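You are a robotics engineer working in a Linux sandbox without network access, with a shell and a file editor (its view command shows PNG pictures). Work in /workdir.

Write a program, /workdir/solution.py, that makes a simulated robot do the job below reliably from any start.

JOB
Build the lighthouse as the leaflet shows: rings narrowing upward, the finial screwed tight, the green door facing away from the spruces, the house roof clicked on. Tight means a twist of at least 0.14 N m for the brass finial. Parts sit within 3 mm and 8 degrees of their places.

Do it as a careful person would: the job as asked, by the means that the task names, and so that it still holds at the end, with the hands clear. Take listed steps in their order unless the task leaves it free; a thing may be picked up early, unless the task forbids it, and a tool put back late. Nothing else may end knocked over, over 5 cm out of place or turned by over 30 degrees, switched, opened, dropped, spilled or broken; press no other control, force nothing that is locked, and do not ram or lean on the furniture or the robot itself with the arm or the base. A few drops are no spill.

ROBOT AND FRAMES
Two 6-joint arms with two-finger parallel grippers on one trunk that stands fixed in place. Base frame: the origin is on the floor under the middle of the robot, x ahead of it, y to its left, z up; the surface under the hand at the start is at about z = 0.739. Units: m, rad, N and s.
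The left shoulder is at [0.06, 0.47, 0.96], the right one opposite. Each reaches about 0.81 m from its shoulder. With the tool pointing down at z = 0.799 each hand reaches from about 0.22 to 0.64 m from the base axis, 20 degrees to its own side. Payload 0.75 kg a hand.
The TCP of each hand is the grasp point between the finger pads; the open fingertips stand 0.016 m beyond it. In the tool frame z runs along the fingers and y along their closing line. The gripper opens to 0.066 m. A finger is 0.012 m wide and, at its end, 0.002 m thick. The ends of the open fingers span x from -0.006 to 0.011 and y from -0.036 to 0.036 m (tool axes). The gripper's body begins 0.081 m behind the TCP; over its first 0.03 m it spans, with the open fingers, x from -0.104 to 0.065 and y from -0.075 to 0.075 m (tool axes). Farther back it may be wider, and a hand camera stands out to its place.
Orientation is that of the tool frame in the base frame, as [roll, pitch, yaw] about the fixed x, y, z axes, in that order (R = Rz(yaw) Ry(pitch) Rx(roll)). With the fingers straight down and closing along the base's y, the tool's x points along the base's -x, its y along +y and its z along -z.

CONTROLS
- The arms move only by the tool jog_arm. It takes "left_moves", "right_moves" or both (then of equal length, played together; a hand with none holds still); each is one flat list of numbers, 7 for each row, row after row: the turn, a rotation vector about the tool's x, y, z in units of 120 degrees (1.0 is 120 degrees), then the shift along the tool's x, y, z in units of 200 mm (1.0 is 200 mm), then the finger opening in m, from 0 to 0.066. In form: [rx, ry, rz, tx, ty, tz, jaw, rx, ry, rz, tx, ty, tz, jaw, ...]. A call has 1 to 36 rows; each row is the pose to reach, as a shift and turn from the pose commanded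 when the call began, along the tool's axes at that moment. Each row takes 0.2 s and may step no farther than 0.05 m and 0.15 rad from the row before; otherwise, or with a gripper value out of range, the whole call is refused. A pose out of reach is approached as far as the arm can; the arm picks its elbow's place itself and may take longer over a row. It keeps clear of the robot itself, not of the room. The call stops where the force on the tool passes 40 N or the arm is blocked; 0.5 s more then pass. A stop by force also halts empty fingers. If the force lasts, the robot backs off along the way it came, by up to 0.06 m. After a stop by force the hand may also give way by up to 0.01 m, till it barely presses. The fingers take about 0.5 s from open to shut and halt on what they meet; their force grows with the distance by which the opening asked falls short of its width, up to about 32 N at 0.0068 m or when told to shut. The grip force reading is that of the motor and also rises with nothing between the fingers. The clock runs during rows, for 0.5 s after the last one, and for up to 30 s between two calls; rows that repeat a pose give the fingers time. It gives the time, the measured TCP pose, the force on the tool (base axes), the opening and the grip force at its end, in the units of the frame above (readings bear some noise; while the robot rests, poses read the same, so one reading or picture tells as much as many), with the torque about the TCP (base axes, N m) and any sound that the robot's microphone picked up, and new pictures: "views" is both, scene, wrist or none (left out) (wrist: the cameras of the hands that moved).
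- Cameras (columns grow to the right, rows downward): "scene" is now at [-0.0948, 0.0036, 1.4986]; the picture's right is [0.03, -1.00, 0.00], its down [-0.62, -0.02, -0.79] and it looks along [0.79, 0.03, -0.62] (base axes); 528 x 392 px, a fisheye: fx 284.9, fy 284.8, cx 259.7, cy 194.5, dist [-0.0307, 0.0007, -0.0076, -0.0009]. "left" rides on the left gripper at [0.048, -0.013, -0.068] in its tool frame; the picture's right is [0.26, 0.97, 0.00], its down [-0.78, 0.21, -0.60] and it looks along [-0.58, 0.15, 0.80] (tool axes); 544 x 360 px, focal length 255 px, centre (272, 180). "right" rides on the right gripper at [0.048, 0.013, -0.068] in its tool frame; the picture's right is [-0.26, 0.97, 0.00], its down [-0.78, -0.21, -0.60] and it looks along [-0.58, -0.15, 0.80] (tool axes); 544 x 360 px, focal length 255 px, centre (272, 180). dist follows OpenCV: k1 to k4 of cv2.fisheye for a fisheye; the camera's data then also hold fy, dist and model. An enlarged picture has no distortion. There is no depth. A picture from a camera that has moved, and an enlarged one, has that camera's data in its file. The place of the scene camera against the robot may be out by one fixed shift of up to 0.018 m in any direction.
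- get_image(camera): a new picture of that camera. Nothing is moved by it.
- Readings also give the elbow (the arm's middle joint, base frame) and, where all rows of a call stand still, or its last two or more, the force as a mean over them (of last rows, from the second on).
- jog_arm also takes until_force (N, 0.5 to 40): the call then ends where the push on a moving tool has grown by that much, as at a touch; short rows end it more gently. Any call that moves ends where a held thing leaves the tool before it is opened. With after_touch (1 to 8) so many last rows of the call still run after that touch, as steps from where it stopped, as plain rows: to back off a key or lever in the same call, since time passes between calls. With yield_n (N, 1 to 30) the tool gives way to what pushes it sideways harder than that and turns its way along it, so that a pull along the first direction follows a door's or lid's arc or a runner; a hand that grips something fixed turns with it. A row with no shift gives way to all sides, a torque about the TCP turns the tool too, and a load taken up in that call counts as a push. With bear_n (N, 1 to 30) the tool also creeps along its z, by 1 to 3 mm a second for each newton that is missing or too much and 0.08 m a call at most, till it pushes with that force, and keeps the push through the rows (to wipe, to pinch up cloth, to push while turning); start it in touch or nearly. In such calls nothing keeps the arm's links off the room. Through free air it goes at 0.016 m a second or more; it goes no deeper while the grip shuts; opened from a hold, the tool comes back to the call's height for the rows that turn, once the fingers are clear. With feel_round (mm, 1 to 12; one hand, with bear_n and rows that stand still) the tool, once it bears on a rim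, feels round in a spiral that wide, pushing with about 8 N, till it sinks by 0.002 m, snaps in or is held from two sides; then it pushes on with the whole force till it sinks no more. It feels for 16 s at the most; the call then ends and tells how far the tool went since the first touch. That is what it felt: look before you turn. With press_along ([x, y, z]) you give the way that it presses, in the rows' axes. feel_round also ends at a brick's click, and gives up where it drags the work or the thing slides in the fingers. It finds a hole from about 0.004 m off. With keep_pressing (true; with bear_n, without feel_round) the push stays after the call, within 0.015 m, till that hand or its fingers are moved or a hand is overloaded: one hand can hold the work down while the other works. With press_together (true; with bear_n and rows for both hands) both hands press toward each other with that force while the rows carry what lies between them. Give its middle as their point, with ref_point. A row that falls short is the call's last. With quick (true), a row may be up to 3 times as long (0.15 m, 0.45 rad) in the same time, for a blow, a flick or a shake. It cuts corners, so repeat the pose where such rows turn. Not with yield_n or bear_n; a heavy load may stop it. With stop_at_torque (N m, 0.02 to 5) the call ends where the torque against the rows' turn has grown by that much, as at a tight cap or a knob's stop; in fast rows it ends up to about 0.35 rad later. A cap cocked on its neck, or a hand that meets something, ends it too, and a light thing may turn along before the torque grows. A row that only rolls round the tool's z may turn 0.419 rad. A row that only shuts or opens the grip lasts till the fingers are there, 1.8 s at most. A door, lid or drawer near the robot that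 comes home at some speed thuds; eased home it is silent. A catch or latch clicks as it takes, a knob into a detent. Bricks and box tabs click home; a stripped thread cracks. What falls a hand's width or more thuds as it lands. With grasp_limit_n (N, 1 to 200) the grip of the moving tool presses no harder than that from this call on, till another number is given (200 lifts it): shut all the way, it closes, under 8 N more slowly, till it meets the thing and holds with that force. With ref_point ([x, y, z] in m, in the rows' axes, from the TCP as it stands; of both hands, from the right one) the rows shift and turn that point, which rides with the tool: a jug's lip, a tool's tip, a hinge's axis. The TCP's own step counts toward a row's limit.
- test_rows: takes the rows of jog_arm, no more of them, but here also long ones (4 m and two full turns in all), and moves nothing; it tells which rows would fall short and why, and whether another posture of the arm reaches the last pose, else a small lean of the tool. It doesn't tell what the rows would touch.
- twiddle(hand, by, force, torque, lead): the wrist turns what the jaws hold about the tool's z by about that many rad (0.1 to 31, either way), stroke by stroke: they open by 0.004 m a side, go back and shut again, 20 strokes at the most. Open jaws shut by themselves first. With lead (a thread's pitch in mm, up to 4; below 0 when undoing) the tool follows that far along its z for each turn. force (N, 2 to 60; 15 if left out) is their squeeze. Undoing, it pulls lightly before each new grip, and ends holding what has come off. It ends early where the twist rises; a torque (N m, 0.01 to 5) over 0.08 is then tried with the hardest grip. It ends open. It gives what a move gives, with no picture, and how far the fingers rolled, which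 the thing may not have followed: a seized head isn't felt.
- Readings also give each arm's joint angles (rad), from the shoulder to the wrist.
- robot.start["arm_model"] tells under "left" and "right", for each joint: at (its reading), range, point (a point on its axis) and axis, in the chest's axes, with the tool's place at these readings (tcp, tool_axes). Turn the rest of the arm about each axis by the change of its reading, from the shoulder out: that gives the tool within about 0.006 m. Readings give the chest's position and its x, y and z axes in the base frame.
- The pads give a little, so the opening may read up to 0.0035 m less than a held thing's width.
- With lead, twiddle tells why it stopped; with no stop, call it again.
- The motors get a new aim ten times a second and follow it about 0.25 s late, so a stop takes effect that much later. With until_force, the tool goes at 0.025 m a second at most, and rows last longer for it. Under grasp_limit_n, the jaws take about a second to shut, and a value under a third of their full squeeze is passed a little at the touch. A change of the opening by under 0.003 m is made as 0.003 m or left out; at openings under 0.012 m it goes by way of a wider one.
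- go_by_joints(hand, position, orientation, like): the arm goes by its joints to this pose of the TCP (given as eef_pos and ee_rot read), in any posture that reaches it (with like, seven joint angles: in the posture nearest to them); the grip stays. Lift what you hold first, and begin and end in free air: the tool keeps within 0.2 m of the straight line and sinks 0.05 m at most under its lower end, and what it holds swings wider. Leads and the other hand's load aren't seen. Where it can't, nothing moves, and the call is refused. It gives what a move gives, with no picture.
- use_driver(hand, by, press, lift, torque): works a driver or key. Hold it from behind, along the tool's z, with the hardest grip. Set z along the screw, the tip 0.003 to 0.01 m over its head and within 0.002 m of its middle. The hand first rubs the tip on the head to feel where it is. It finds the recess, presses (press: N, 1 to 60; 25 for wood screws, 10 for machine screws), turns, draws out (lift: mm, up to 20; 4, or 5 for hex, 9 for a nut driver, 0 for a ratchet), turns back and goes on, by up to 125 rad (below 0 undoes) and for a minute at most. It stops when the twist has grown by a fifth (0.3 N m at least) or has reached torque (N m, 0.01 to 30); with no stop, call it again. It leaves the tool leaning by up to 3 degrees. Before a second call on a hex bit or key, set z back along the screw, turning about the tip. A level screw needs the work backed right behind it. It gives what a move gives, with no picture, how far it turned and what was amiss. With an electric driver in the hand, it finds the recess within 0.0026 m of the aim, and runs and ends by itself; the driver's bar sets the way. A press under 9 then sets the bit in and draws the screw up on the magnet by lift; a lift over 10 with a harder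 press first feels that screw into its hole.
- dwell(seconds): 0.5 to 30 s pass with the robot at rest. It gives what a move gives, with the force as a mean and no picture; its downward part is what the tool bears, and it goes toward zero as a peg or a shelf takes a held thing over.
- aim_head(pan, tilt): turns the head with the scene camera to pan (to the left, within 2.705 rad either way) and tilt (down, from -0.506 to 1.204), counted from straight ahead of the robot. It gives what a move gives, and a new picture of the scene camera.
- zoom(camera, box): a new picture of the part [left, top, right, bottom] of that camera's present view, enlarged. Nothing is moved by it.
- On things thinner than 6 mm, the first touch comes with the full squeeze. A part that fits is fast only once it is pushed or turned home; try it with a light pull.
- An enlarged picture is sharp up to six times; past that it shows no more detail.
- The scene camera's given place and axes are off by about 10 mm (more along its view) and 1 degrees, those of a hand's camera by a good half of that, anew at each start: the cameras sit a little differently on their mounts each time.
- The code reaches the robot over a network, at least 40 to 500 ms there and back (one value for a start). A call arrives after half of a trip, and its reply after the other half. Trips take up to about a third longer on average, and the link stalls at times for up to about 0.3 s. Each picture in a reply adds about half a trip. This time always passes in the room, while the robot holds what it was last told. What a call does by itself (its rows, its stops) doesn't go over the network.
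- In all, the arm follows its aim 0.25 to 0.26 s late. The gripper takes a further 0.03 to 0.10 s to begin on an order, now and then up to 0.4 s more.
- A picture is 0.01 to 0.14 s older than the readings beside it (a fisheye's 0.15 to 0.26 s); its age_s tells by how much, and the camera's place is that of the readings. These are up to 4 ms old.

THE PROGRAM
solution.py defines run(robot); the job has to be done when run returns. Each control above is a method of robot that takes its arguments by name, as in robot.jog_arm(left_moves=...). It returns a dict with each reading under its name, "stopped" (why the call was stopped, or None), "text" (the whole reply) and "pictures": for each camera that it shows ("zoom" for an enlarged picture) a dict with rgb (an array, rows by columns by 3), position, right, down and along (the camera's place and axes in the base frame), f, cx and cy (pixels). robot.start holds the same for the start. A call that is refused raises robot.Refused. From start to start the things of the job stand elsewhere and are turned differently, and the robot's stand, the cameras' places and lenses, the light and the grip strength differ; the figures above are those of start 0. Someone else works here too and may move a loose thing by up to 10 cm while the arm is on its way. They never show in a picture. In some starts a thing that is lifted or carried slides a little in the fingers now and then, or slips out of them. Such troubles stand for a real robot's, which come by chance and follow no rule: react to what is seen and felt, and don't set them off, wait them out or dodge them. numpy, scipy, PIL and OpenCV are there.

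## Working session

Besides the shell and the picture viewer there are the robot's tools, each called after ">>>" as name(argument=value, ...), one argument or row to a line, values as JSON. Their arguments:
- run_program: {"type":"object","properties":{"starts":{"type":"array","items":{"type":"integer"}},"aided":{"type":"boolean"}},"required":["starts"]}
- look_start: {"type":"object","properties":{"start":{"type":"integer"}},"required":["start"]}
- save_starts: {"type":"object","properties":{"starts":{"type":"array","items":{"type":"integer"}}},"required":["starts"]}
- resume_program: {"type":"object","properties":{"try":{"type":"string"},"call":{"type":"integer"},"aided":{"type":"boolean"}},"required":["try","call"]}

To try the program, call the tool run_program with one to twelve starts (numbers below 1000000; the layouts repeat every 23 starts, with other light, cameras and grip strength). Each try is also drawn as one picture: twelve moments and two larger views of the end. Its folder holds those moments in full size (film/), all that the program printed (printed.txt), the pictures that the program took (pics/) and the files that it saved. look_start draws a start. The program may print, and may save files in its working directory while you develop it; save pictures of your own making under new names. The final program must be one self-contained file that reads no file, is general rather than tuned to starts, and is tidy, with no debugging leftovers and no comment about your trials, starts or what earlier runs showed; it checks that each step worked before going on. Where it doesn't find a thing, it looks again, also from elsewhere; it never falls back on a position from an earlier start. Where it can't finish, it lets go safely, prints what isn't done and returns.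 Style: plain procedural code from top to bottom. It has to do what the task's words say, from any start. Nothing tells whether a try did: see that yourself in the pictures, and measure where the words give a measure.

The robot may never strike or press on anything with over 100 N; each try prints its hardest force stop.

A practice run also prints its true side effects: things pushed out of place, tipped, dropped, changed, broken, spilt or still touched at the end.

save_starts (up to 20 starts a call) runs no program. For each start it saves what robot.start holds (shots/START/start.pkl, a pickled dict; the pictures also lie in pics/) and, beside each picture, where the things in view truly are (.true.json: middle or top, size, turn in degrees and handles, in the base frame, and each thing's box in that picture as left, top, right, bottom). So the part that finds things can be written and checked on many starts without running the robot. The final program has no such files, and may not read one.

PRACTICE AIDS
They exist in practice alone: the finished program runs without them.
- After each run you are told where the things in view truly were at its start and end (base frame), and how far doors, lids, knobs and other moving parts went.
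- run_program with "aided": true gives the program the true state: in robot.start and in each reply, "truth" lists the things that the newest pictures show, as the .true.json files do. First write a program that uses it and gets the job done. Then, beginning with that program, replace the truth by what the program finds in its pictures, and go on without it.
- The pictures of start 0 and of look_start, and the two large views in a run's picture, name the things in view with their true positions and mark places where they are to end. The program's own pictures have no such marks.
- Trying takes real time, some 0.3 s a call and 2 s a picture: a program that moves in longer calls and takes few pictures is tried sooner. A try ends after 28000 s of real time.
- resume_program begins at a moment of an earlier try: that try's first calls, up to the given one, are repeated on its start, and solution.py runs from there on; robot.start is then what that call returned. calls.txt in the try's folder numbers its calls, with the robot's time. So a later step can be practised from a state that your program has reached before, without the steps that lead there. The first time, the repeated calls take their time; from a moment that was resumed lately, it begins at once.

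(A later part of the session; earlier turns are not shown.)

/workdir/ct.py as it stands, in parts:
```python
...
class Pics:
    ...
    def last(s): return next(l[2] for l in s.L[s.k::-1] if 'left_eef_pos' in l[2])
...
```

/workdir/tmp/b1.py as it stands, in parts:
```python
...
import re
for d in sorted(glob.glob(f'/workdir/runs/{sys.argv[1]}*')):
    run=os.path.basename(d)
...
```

>>> run_program(
  starts=[1012,1013,1014,1015,1016,1017],
)

```text
start 1012: the program ran to its end; ended at 2172 s after 1016 calls; force stops 0; side effects: none; picture: runs/049_start1012/film.png
truly, at the start (base frame, m): granite ledge middle [0.473, -0.054, 0.846], turned -55.0 degrees; tower plinth middle [0.434, 0.137, 0.757], turned -180.0 degrees; large red ring middle [0.559, 0.252, 0.766], turned -95.0 degrees; large white ring middle [0.437, 0.394, 0.758], turned -150.0 degrees; medium red ring middle [0.644, 0.14, 0.766], turned -137.0 degrees; medium white ring middle [0.447, 0.23, 0.766], turned 98.0 degrees; small red ring middle [0.68, 0.298, 0.766], turned 96.0 degrees; small white ring middle [0.52, 0.171, 0.766], turned -129.0 degrees; railed gallery middle [0.566, 0.331, 0.765], turned -95.0 degrees; amber lens middle [0.37, -0.293, 0.75], turned -71.0 degrees; lantern window middle [0.329, -0.409, 0.752], turned 48.0 degrees; lantern dome middle [0.677, 0.225, 0.765], turned 168.0 degrees; keeper house middle [0.485, -0.25, 0.773], turned -55.0 degrees; oil shed middle [0.468, -0.388, 0.773], turned 170.0 degrees; toy spruce middle [0.608, -0.255, 0.779], turned -95.0 degrees; toy spruce middle [0.603, -0.311, 0.779], turned -95.0 degrees
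truly, at the end (base frame, m): granite ledge middle [0.405, -0.018, 0.846], turned -27.0 degrees; tower plinth middle [0.352, 0.041, 0.765], turned -176.0 degrees; large red ring middle [0.352, 0.041, 0.781], turned 118.0 degrees; large white ring middle [0.351, 0.041, 0.8], turned -43.0 degrees; medium red ring middle [0.352, 0.041, 0.82], turned 150.0 degrees; medium white ring middle [0.351, 0.041, 0.84], turned 23.0 degrees; small red ring middle [0.352, 0.041, 0.86], turned 80.0 degrees; railed gallery middle [0.351, 0.041, 0.899], turned -129.0 degrees; lantern window middle [0.351, 0.04, 0.911], turned -162.0 degrees; lantern dome middle [0.351, 0.041, 0.934], turned 128.0 degrees; keeper house middle [0.403, -0.045, 0.772], turned -27.0 degrees; oil shed middle [0.462, -0.088, 0.772], turned 153.0 degrees; toy spruce middle [0.498, -0.04, 0.783], turned -69.0 degrees; toy spruce middle [0.479, 0.005, 0.783], turned -40.0 degrees; toy spruce middle [0.439, 0.027, 0.783], turned 9.0 degrees; fog bell middle [0.328, -0.039, 0.776], turned -48.0 degrees
The lighthouse is built.

start 1013: the program ran to its end; ended at 2064 s after 1029 calls; force stops 0; side effects: none; picture: runs/049_start1013/film.png
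truly, at the start (base frame, m): granite ledge middle [0.47, -0.033, 0.844], turned -170.0 degrees; tower plinth middle [0.462, 0.292, 0.759], turned 22.0 degrees; large red ring middle [0.561, 0.297, 0.763], turned 176.0 degrees; large white ring middle [0.4, 0.395, 0.763], turned 41.0 degrees; medium red ring middle [0.613, 0.16, 0.755], turned 167.0 degrees; medium white ring middle [0.379, 0.287, 0.756], turned -101.0 degrees; small red ring middle [0.567, 0.429, 0.755], turned 16.0 degrees; small white ring middle [0.501, 0.183, 0.763], turned -150.0 degrees; railed gallery middle [0.51, 0.372, 0.763], turned -87.0 degrees; amber lens middle [0.369, -0.304, 0.747], turned 19.0 degrees; lantern window middle [0.376, -0.356, 0.749], turned -31.0 degrees; lantern dome middle [0.632, 0.265, 0.763], turned -148.0 degrees; keeper house middle [0.556, -0.192, 0.77], turned -79.0 degrees; brick chimney middle [0.399, -0.404, 0.752], turned -21.0 degrees; oil shed middle [0.678, -0.26, 0.754], turned -21.0 degrees; toy spruce middle [0.63, -0.159, 0.771], turned -32.0 degrees
truly, at the end (base frame, m): granite ledge middle [0.383, 0.034, 0.844], turned -125.0 degrees; tower plinth middle [0.45, 0.079, 0.763], turned -140.0 degrees; large red ring middle [0.45, 0.079, 0.778], turned 45.0 degrees; large white ring middle [0.45, 0.08, 0.798], turned 158.0 degrees; medium red ring middle [0.45, 0.079, 0.818], turned 124.0 degrees; medium white ring middle [0.45, 0.079, 0.838], turned 72.0 degrees; small red ring middle [0.449, 0.079, 0.858], turned -133.0 degrees; railed gallery middle [0.449, 0.079, 0.897], turned -124.0 degrees; lantern window middle [0.448, 0.079, 0.91], turned 100.0 degrees; lantern dome middle [0.45, 0.079, 0.933], turned -172.0 degrees; keeper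 house middle [0.355, 0.041, 0.769], turned -125.0 degrees; oil shed middle [0.305, -0.013, 0.77], turned 55.0 degrees; toy spruce middle [0.423, -0.006, 0.781], turned 52.0 degrees; toy spruce middle [0.347, -0.056, 0.781], turned -55.0 degrees; toy spruce middle [0.395, -0.043, 0.781], turned -49.0 degrees; fog bell middle [0.372, 0.114, 0.774], turned -162.0 degrees
The lighthouse is built.

start 1014: the program ran to its end; ended at 2438 s after 1086 calls; force stops 0; side effects: none; picture: runs/049_start1014/film.png
truly, at the start (base frame, m): granite ledge middle [0.486, 0.019, 0.855], turned -69.0 degrees; tower plinth middle [0.452, 0.216, 0.768], turned -95.0 degrees; large red ring middle [0.546, 0.29, 0.772], turned -95.0 degrees; large white ring middle [0.468, 0.38, 0.772], turned -95.0 degrees; medium red ring middle [0.597, 0.22, 0.772], turned 169.0 degrees; medium white ring middle [0.46, 0.298, 0.772], turned -95.0 degrees; small red ring middle [0.649, 0.374, 0.772], turned -110.0 degrees; small white ring middle [0.538, 0.208, 0.772], turned -95.0 degrees; railed gallery middle [0.382, 0.33, 0.754], turned -23.0 degrees; amber lens middle [0.295, -0.302, 0.756], turned 52.0 degrees; lantern window middle [0.401, -0.337, 0.776], turned -104.0 degrees; lantern dome middle [0.667, 0.279, 0.772], turned -81.0 degrees; keeper house middle [0.469, -0.234, 0.78], turned 59.0 degrees; brick chimney middle [0.316, -0.353, 0.75], turned 79.0 degrees; oil shed middle [0.46, -0.474, 0.759], turned 153.0 degrees; toy spruce middle [0.609, -0.181, 0.781], turned 8.0 degrees
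truly, at the end (base frame, m): granite ledge middle [0.413, 0.028, 0.855], turned -29.0 degrees; tower plinth middle [0.361, 0.092, 0.772], turned -119.0 degrees; large red ring middle [0.361, 0.092, 0.788], turned -149.0 degrees; large white ring middle [0.361, 0.092, 0.808], turned -113.0 degrees; medium red ring middle [0.36, 0.092, 0.829], turned -173.0 degrees; medium white ring middle [0.361, 0.092, 0.849], turned 113.0 degrees; small red ring middle [0.361, 0.092, 0.87], turned -165.0 degrees; railed gallery middle [0.361, 0.092, 0.91], turned -65.0 degrees; lantern dome middle [0.361, 0.092, 0.946], turned -133.0 degrees; keeper house middle [0.41, 0.001, 0.779], turned -29.0 degrees; oil shed middle [0.468, -0.046, 0.779], turned -29.0 degrees; toy spruce middle [0.451, 0.073, 0.79], turned 20.0 degrees; toy spruce middle [0.508, 0.001, 0.79], turned 179.0 degrees; toy spruce middle [0.491, 0.048, 0.79], turned -150.0 degrees; fog bell middle [0.333, 0.01, 0.784], turned -85.0 degrees; brass finial middle [0.361, 0.092, 0.968], turned 174.0 degrees
large red ring: it is not where it was
window: stopped in row 3 (right hand): the held thing left the tool; the commanded pose is now the measured one
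The lighthouse is built.

start 1015: the program ran to its end; ended at 2145 s after 1036 calls; force stops 0; side effects: none; picture: runs/049_start1015/film.png
truly, at the start (base frame, m): granite ledge middle [0.499, 0.005, 0.852], turned -91.0 degrees; tower plinth middle [0.419, 0.213, 0.763], turned 71.0 degrees; large red ring middle [0.54, 0.294, 0.767], turned -88.0 degrees; large white ring middle [0.442, 0.384, 0.767], turned -180.0 degrees; medium red ring middle [0.604, 0.216, 0.767], turned 113.0 degrees; medium white ring middle [0.453, 0.291, 0.767], turned -88.0 degrees; small red ring middle [0.657, 0.392, 0.767], turned -57.0 degrees; small white ring middle [0.499, 0.203, 0.767], turned -128.0 degrees; railed gallery middle [0.538, 0.378, 0.767], turned -88.0 degrees; amber lens middle [0.402, -0.365, 0.751], turned -10.0 degrees; lantern window middle [0.398, -0.305, 0.753], turned -82.0 degrees; lantern dome middle [0.631, 0.324, 0.767], turned 90.0 degrees; keeper house middle [0.585, -0.176, 0.775], turned 38.0 degrees; brick chimney middle [0.395, -0.401, 0.756], turned 85.0 degrees; oil shed middle [0.678, -0.448, 0.754], turned -76.0 degrees; toy spruce middle [0.418, -0.176, 0.776], turned 145.0 degrees
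truly, at the end (base frame, m): granite ledge middle [0.421, -0.003, 0.852], turned -46.0 degrees; tower plinth middle [0.389, 0.075, 0.767], turned -65.0 degrees; large red ring middle [0.388, 0.075, 0.783], turned -101.0 degrees; large white ring middle [0.389, 0.075, 0.804], turned -29.0 degrees; medium red ring middle [0.389, 0.074, 0.825], turned -117.0 degrees; medium white ring middle [0.389, 0.075, 0.846], turned -10.0 degrees; small red ring middle [0.388, 0.075, 0.867], turned -88.0 degrees; railed gallery middle [0.389, 0.075, 0.908], turned -146.0 degrees; lantern window middle [0.388, 0.074, 0.921], turned 43.0 degrees; lantern dome middle [0.388, 0.075, 0.944], turned 64.0 degrees; keeper house middle [0.411, -0.029, 0.774], turned -45.0 degrees; oil shed middle [0.454, -0.091, 0.774], turned -45.0 degrees; toy spruce middle [0.507, -0.057, 0.786], turned -148.0 degrees; toy spruce middle [0.503, -0.005, 0.786], turned -42.0 degrees; toy spruce middle [0.471, 0.03, 0.786], turned -42.0 degrees; fog bell middle [0.337, 0.003, 0.779], turned 3.0 degrees
medium red ring: stopped in row 5 (left hand): the held thing left the tool; the commanded pose is now the measured one
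The lighthouse is built.

start 1016: the program ran to its end; ended at 2058 s after 1071 calls; force stops 0; side effects: none; picture: runs/049_start1016/film.png
truly, at the start (base frame, m): granite ledge middle [0.528, 0.065, 0.852], turned -36.0 degrees; tower plinth middle [0.442, 0.299, 0.769], turned 13.0 degrees; large red ring middle [0.533, 0.373, 0.773], turned -85.0 degrees; large white ring middle [0.403, 0.506, 0.765], turned 115.0 degrees; medium red ring middle [0.614, 0.28, 0.773], turned -87.0 degrees; medium white ring middle [0.394, 0.373, 0.757], turned 149.0 degrees; small red ring middle [0.687, 0.488, 0.766], turned 89.0 degrees; small white ring middle [0.533, 0.269, 0.773], turned -113.0 degrees; railed gallery middle [0.52, 0.464, 0.773], turned 107.0 degrees; amber lens middle [0.442, -0.169, 0.775], turned -30.0 degrees; lantern window middle [0.398, -0.254, 0.76], turned 83.0 degrees; lantern dome middle [0.647, 0.375, 0.773], turned 20.0 degrees; keeper house middle [0.488, -0.243, 0.78], turned -46.0 degrees; brick chimney middle [0.37, -0.188, 0.763], turned -6.0 degrees; oil shed middle [0.612, -0.309, 0.781], turned 61.0 degrees; toy spruce middle [0.691, -0.13, 0.769], turned 94.0 degrees
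truly, at the end (base frame, m): granite ledge middle [0.389, 0.003, 0.852], turned 33.0 degrees; large red ring middle [0.312, -0.012, 0.788], turned -110.0 degrees; large white ring middle [0.312, -0.012, 0.808], turned -131.0 degrees; medium red ring middle [0.312, -0.012, 0.827], turned 94.0 degrees; medium white ring middle [0.312, -0.013, 0.846], turned 52.0 degrees; small red ring middle [0.312, -0.013, 0.866], turned -39.0 degrees; railed gallery middle [0.313, -0.012, 0.904], turned 70.0 degrees; lantern window middle [0.312, -0.014, 0.916], turned 147.0 degrees; lantern dome middle [0.312, -0.012, 0.938], turned -38.0 degrees; keeper house middle [0.411, -0.012, 0.779], turned 32.0 degrees; brick chimney middle [0.412, -0.012, 0.819], turned -57.0 degrees; oil shed middle [0.477, 0.015, 0.78], turned 32.0 degrees; toy spruce middle [0.455, 0.07, 0.791], turned 176.0 degrees; toy spruce middle [0.369, 0.054, 0.791], turned 31.0 degrees; toy spruce middle [0.407, 0.077, 0.791], turned -140.0 degrees; fog bell middle [0.369, -0.073, 0.784], turned 151.0 degrees
spruce: no grasp leads to its place
medium red ring: it is not where it was
The lighthouse is built.

start 1017: the program ran to its end; ended at 2298 s after 1046 calls; force stops 0; side effects: none; picture: runs/049_start1017/film.png
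truly, at the start (base frame, m): granite ledge middle [0.477, -0.001, 0.848], turned 2.0 degrees; tower plinth middle [0.369, 0.158, 0.751], turned 117.0 degrees; large red ring middle [0.565, 0.307, 0.763], turned 108.0 degrees; large white ring middle [0.342, 0.449, 0.746], turned 64.0 degrees; medium red ring middle [0.612, 0.228, 0.763], turned -99.0 degrees; medium white ring middle [0.341, 0.29, 0.746], turned 105.0 degrees; small red ring middle [0.598, 0.383, 0.763], turned 152.0 degrees; small white ring middle [0.489, 0.214, 0.763], turned 138.0 degrees; railed gallery middle [0.315, 0.365, 0.745], turned 96.0 degrees; amber lens middle [0.393, -0.233, 0.765], turned -86.0 degrees; lantern window middle [0.448, -0.274, 0.767], turned -155.0 degrees; lantern dome middle [0.423, 0.305, 0.763], turned -30.0 degrees; keeper house middle [0.541, -0.194, 0.771], turned -87.0 degrees; brick chimney middle [0.367, -0.275, 0.752], turned 12.0 degrees; oil shed middle [0.611, -0.448, 0.749], turned -178.0 degrees; toy spruce middle [0.615, -0.18, 0.778], turned -87.0 degrees
truly, at the end (base frame, m): granite ledge middle [0.388, -0.01, 0.848], turned 34.0 degrees; tower plinth middle [0.307, -0.03, 0.763], turned 111.0 degrees; large red ring middle [0.306, -0.03, 0.779], turned 69.0 degrees; large white ring middle [0.306, -0.029, 0.8], turned 50.0 degrees; medium red ring middle [0.306, -0.029, 0.821], turned -169.0 degrees; medium white ring middle [0.307, -0.029, 0.841], turned -6.0 degrees; small red ring middle [0.307, -0.029, 0.862], turned 125.0 degrees; railed gallery middle [0.306, -0.029, 0.903], turned 178.0 degrees; amber lens middle [0.306, -0.029, 0.914], turned -65.0 degrees; lantern window middle [0.307, -0.03, 0.916], turned -102.0 degrees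; lantern dome middle [0.306, -0.029, 0.94], turned -142.0 degrees; keeper house middle [0.413, -0.026, 0.77], turned 34.0 degrees; brick chimney middle [0.413, -0.025, 0.812], turned -56.0 degrees; oil shed middle [0.481, 0.007, 0.77], turned -146.0 degrees; toy spruce middle [0.457, 0.064, 0.782], turned -37.0 degrees; toy spruce middle [0.365, 0.044, 0.782], turned -21.0 degrees
house: stopped in row 15 (right hand): the held thing left the tool; the commanded pose is now the measured one
shed: it is not where it was
The lighthouse is built.
```

```bash
cd /workdir && md5sum solution.py tmp/final_a.py && ls runs | tail -12 && ls runs/049_start1012
```

```text
626991b938045df10cd5afe1eba325a2  solution.py
626991b938045df10cd5afe1eba325a2  tmp/final_a.py
048_start25
048_start27
048_start32
048_start52
048_start64
048_start65
049_start1012
049_start1013
049_start1014
049_start1015
049_start1016
049_start1017
calls.txt
film
film.png
pics
printed.txt
solution.py
```

```bash
cd /workdir && ls runs/049_start1012/film && for s in 1012 1013 1014 1015 1016 1017; do echo == $s; cat runs/049_start$s/printed.txt | tail -8; wc -l runs/049_start$s/calls.txt; done; tail -5 runs/049_start1012/calls.txt | cut -c1-300
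```

```text
00_0s.png
01_47s.png
02_111s.png
03_180s.png
04_338s.png
05_524s.png
06_724s.png
07_972s.png
08_1211s.png
09_1495s.png
10_1840s.png
11_2172s.png
== 1012
The lighthouse is built.
1016 runs/049_start1012/calls.txt
== 1013
The lighthouse is built.
1029 runs/049_start1013/calls.txt
== 1014
large red ring: it is not where it was
window: stopped in row 3 (right hand): the held thing left the tool; the commanded pose is now the measured one
The lighthouse is built.
1086 runs/049_start1014/calls.txt
== 1015
medium red ring: stopped in row 5 (left hand): the held thing left the tool; the commanded pose is now the measured one
The lighthouse is built.
1036 runs/049_start1015/calls.txt
== 1016
spruce: no grasp leads to its place
medium red ring: it is not where it was
The lighthouse is built.
1071 runs/049_start1016/calls.txt
== 1017
house: stopped in row 15 (right hand): the held thing left the tool; the commanded pose is now the measured one
shed: it is not where it was
The lighthouse is built.
1046 runs/049_start1017/calls.txt
1012 2170.5 s zoom
1013 2170.8 s zoom
1014 2171.2 s zoom
1015 2171.4 s zoom
1016 2171.8 s zoom
```

View /workdir/runs/049_start1012/film.png

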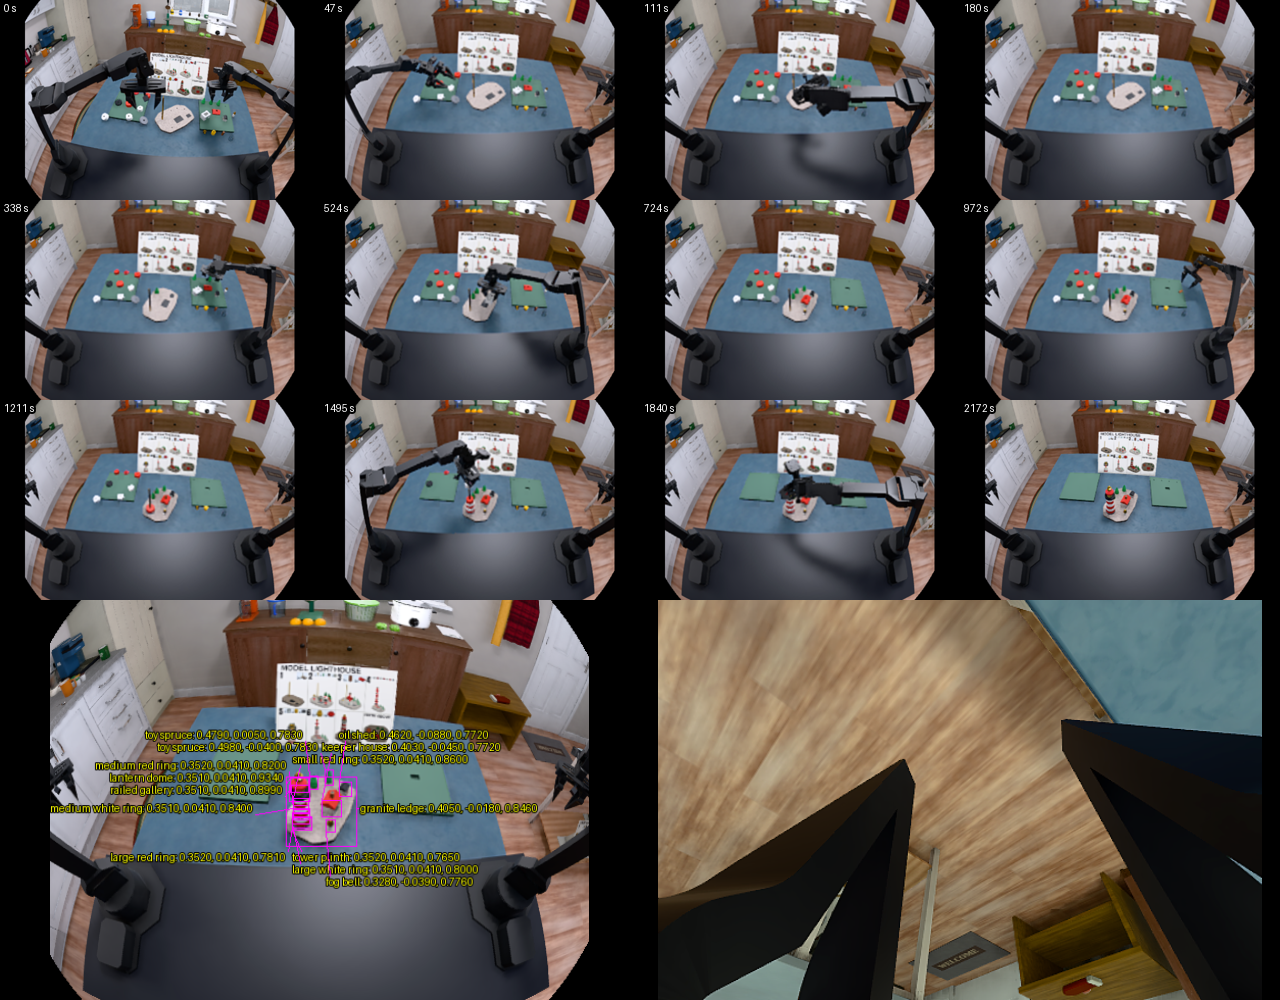

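```bash
cd /workdir && ls runs/049_start1012/pics | tail -50 | tr '\n' ' '; echo; cat cp.py | head -40
```

```text
810_right.json 810_right.png 824_right.json 824_right.png 827_zoom.json 827_zoom.png 828_zoom.json 828_zoom.png 830_right.json 830_right.png 840_right.json 840_right.png 842_right.json 842_right.png 856_right.json 856_right.png 859_zoom.json 859_zoom.png 860_zoom.json 860_zoom.png 862_left.json 862_left.png 864_left.json 864_left.png 875_left.json 875_left.png 877_left.json 877_left.png 891_left.json 891_left.png 894_zoom.json 894_zoom.png 895_zoom.json 895_zoom.png 898_right.json 898_right.png 908_right.json 908_right.png 910_right.json 910_right.png 947_right.json 947_right.png 949_right.json 949_right.png 969_left.json 969_left.png 981_left.json 981_left.png 992_left.json 992_left.png 
import sys,glob,os,cv2,numpy as np,pickle
# cp.py RUN cols width call|a:b[h] ... : raw pictures of these calls (h: hand cameras only) -> tmp/a.png
def files(run):
    d=glob.glob(f'/workdir/runs/*{run}')[-1]; L=pickle.load(open(d+'/log.pkl','rb')); out={}; n=0
    fs={int(os.path.basename(f).split('_')[0]):f for f in glob.glob(d+'/pics/*.png')}; fs=[fs[k] for k in sorted(fs)]
    calls=[i for i,l in enumerate(L) if l[2]['pictures']]; out=dict(list(zip(calls[::-1],fs[::-1]))[::-1])
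    return out,L
if __name__=='__main__':
    F,L=files(sys.argv[1]); cols,W=int(sys.argv[2]),int(sys.argv[3]); sel=[]
    for a in sys.argv[4:]:
        if ':' in a: lo,hi=map(int,a.rstrip('h').split(':')); sel+=[i for i in F if lo<=i<=hi and not (a[-1]=='h' and 'zoom' in F[i])]
        else: sel.append(int(a))
    H=W*360//544; ims=[]
    for i in sel:
        im=cv2.imread(F[i]); k=min(W/im.shape[1],H/im.shape[0]); im=cv2.resize(im,(int(im.shape[1]*k),int(im.shape[0]*k)),interpolation=cv2.INTER_AREA); c=np.zeros((H,W,3),np.uint8); c[:im.shape[0],:im.shape[1]]=im[:H,:W]
        cv2.putText(c,f'{i} '+os.path.basename(F[i])[:-4],(3,14),0,.45,(0,255,255),1); ims.append(c)
    ims+=[ims[0]*0]*(-len(ims)%cols); cv2.imwrite('/workdir/tmp/a.png',np.vstack([np.hstack(ims[i:i+cols]) for i in range(0,len(ims),cols)]))
```

```bash
cd /workdir && cat > last.py <<'E'
import sys,glob,os,cv2,numpy as np
# last.py RUNPREFIX n cols width : last n pictures of each run -> tmp/a.png
n,cols,W=int(sys.argv[2]),int(sys.argv[3]),int(sys.argv[4]); H=W*3//4; ims=[]
for d in sorted(glob.glob(f'/workdir/runs/{sys.argv[1]}*')):
    fs={int(os.path.basename(f).split('_')[0]):f for f in glob.glob(d+'/pics/*.png')}; fs=[fs[k] for k in sorted(fs)]
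    for f in fs[-n:]:
        im=cv2.imread(f); k=min(W/im.shape[1],H/im.shape[0]); im=cv2.resize(im,(int(im.shape[1]*k),int(im.shape[0]*k)),interpolation=cv2.INTER_AREA); c=np.zeros((H,W,3),np.uint8); c[:im.shape[0],:im.shape[1]]=im[:H,:W]
        cv2.putText(c,d[-4:]+' '+os.path.basename(f)[:-4],(3,14),0,.45,(0,255,255),1); ims.append(c)
ims+=[ims[0]*0]*(-len(ims)%cols); cv2.imwrite('/workdir/tmp/a.png',np.vstack([np.hstack(ims[i:i+cols]) for i in range(0,len(ims),cols)]))
E
python last.py 049_start1012 20 5 300; tail -30 runs/049_start1012/calls.txt | cut -c1-100 | tr '\n' ';'
```

```text
987 2140.7 s jog_arm;988 2141.8 s jog_arm;989 2142.9 s jog_arm;990 2144.2 s jog_arm;991 2146.1 s jog_arm;992 2148.0 s jog_arm;993 2149.9 s jog_arm;994 2151.0 s jog_arm;995 2152.3 s jog_arm;996 2154.7 s jog_arm;997 2155.8 s jog_arm;998 2157.1 s jog_arm;999 2160.2 s jog_arm;1000 2160.4 s get_image;1001 2166.5 s jog_arm;1002 2167.4 s go_by_joints;1003 2167.6 s zoom;1004 2168.0 s zoom;1005 2168.3 s zoom;1006 2168.7 s zoom;1007 2169.0 s zoom;1008 2169.3 s zoom;1009 2169.6 s zoom;1010 2169.9 s zoom;1011 2170.2 s zoom;1012 2170.5 s zoom;1013 2170.8 s zoom;1014 2171.2 s zoom;1015 2171.4 s zoom;1016 2171.8 s zoom;
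```

View /workdir/tmp/a.png

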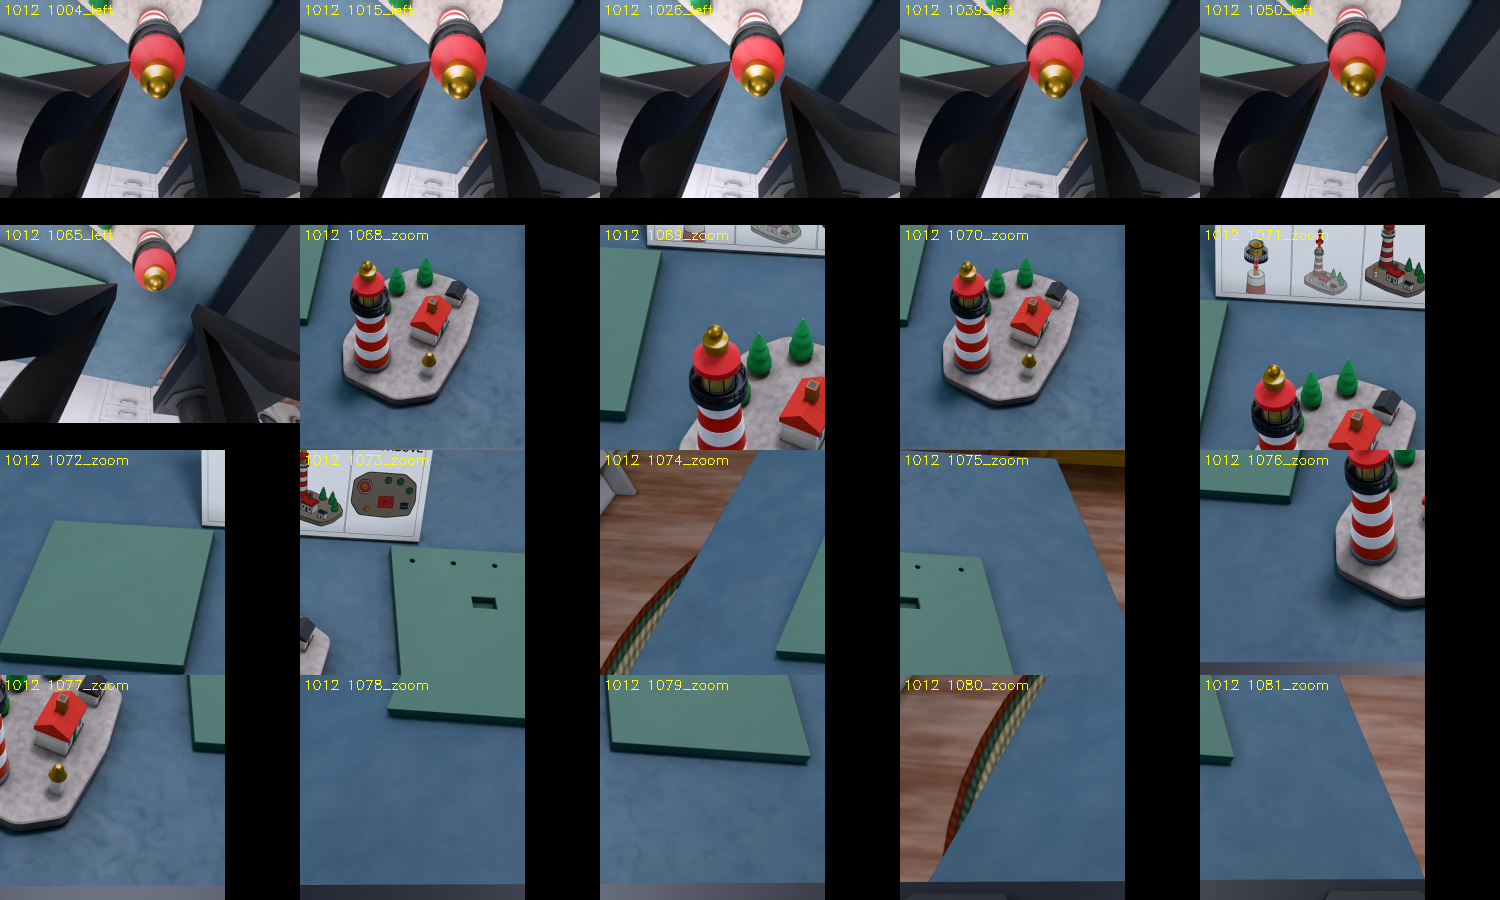

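```bash
cd /workdir && cat > end.py <<'E'
import sys,glob,os,cv2,numpy as np
# end.py RUNPREFIX : first zoom of the last run of zooms (the ledge) of each run -> tmp/a.png
ims=[]; W=500
for d in sorted(glob.glob(f'/workdir/runs/{sys.argv[1]}*')):
    fs={int(os.path.basename(f).split('_')[0]):f for f in glob.glob(d+'/pics/*.png')}; fs=[fs[k] for k in sorted(fs)]
    i=len(fs)-1
    while 'zoom' in fs[i-1]: i-=1
    im=cv2.resize(cv2.imread(fs[i]),(W,W),interpolation=cv2.INTER_AREA)
    cv2.putText(im,d[-4:]+' '+os.path.basename(fs[i])[:-4],(3,14),0,.5,(0,255,255),1); ims.append(im)
ims+=[ims[0]*0]*(-len(ims)%3); cv2.imwrite('/workdir/tmp/a.png',np.vstack([np.hstack(ims[i:i+3]) for i in range(0,len(ims),3)]))
E
python end.py 049
```

```text
(no output)
```

View /workdir/tmp/a.png

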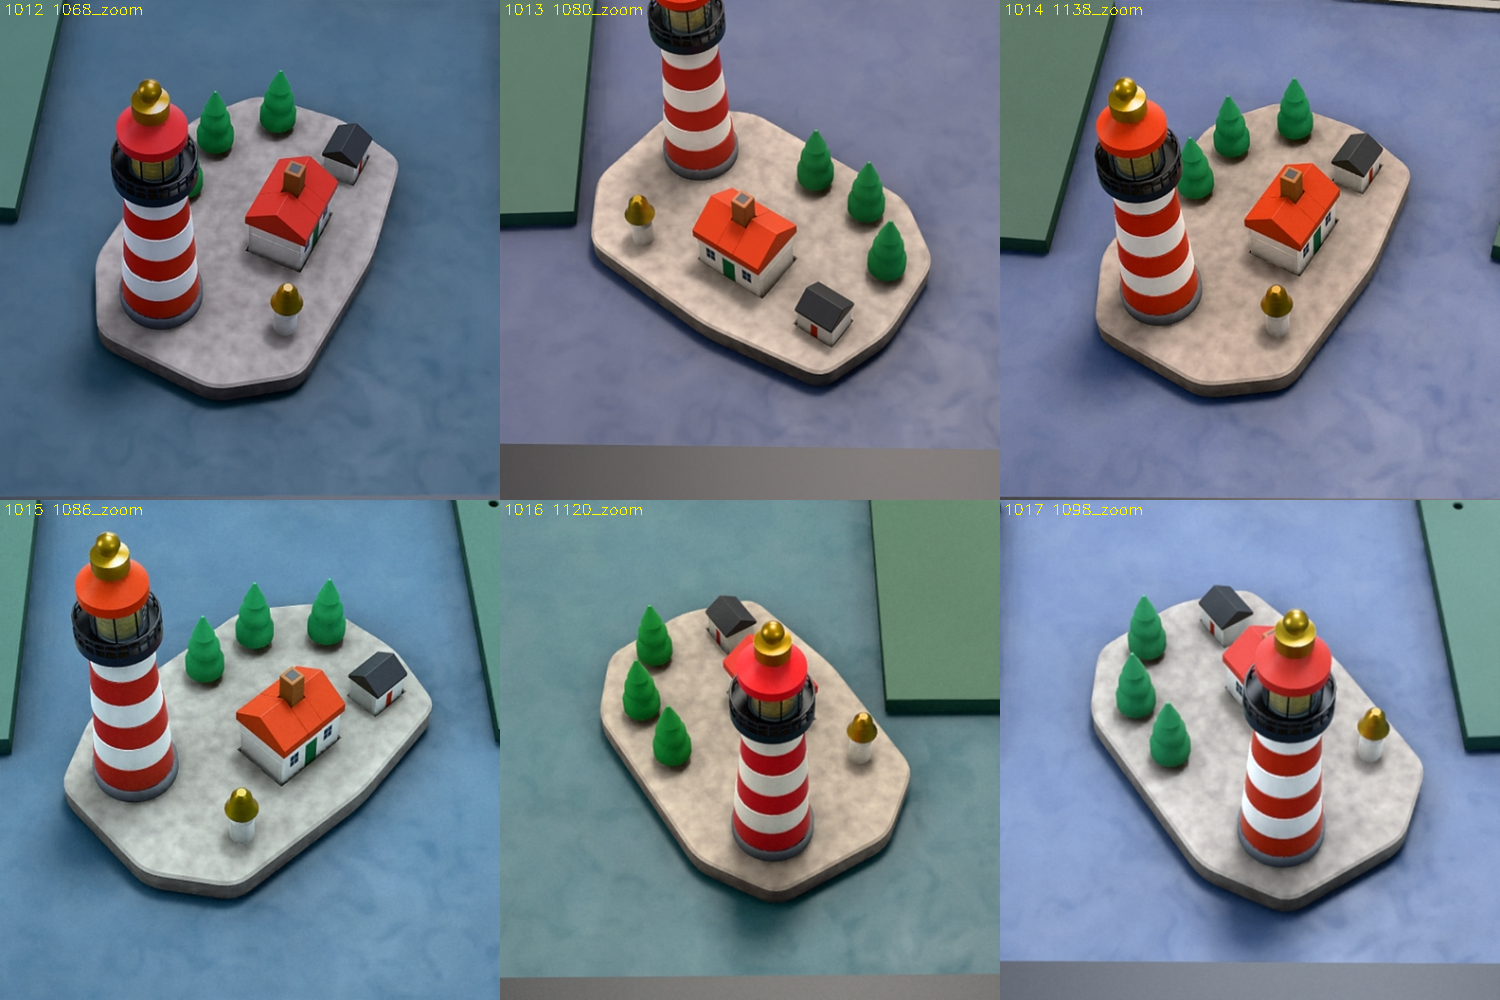

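```bash
cd /workdir && md5sum solution.py tmp/final_a.py && ls runs | tail -3
```

```text
626991b938045df10cd5afe1eba325a2  solution.py
626991b938045df10cd5afe1eba325a2  tmp/final_a.py
049_start1015
049_start1016
049_start1017
```

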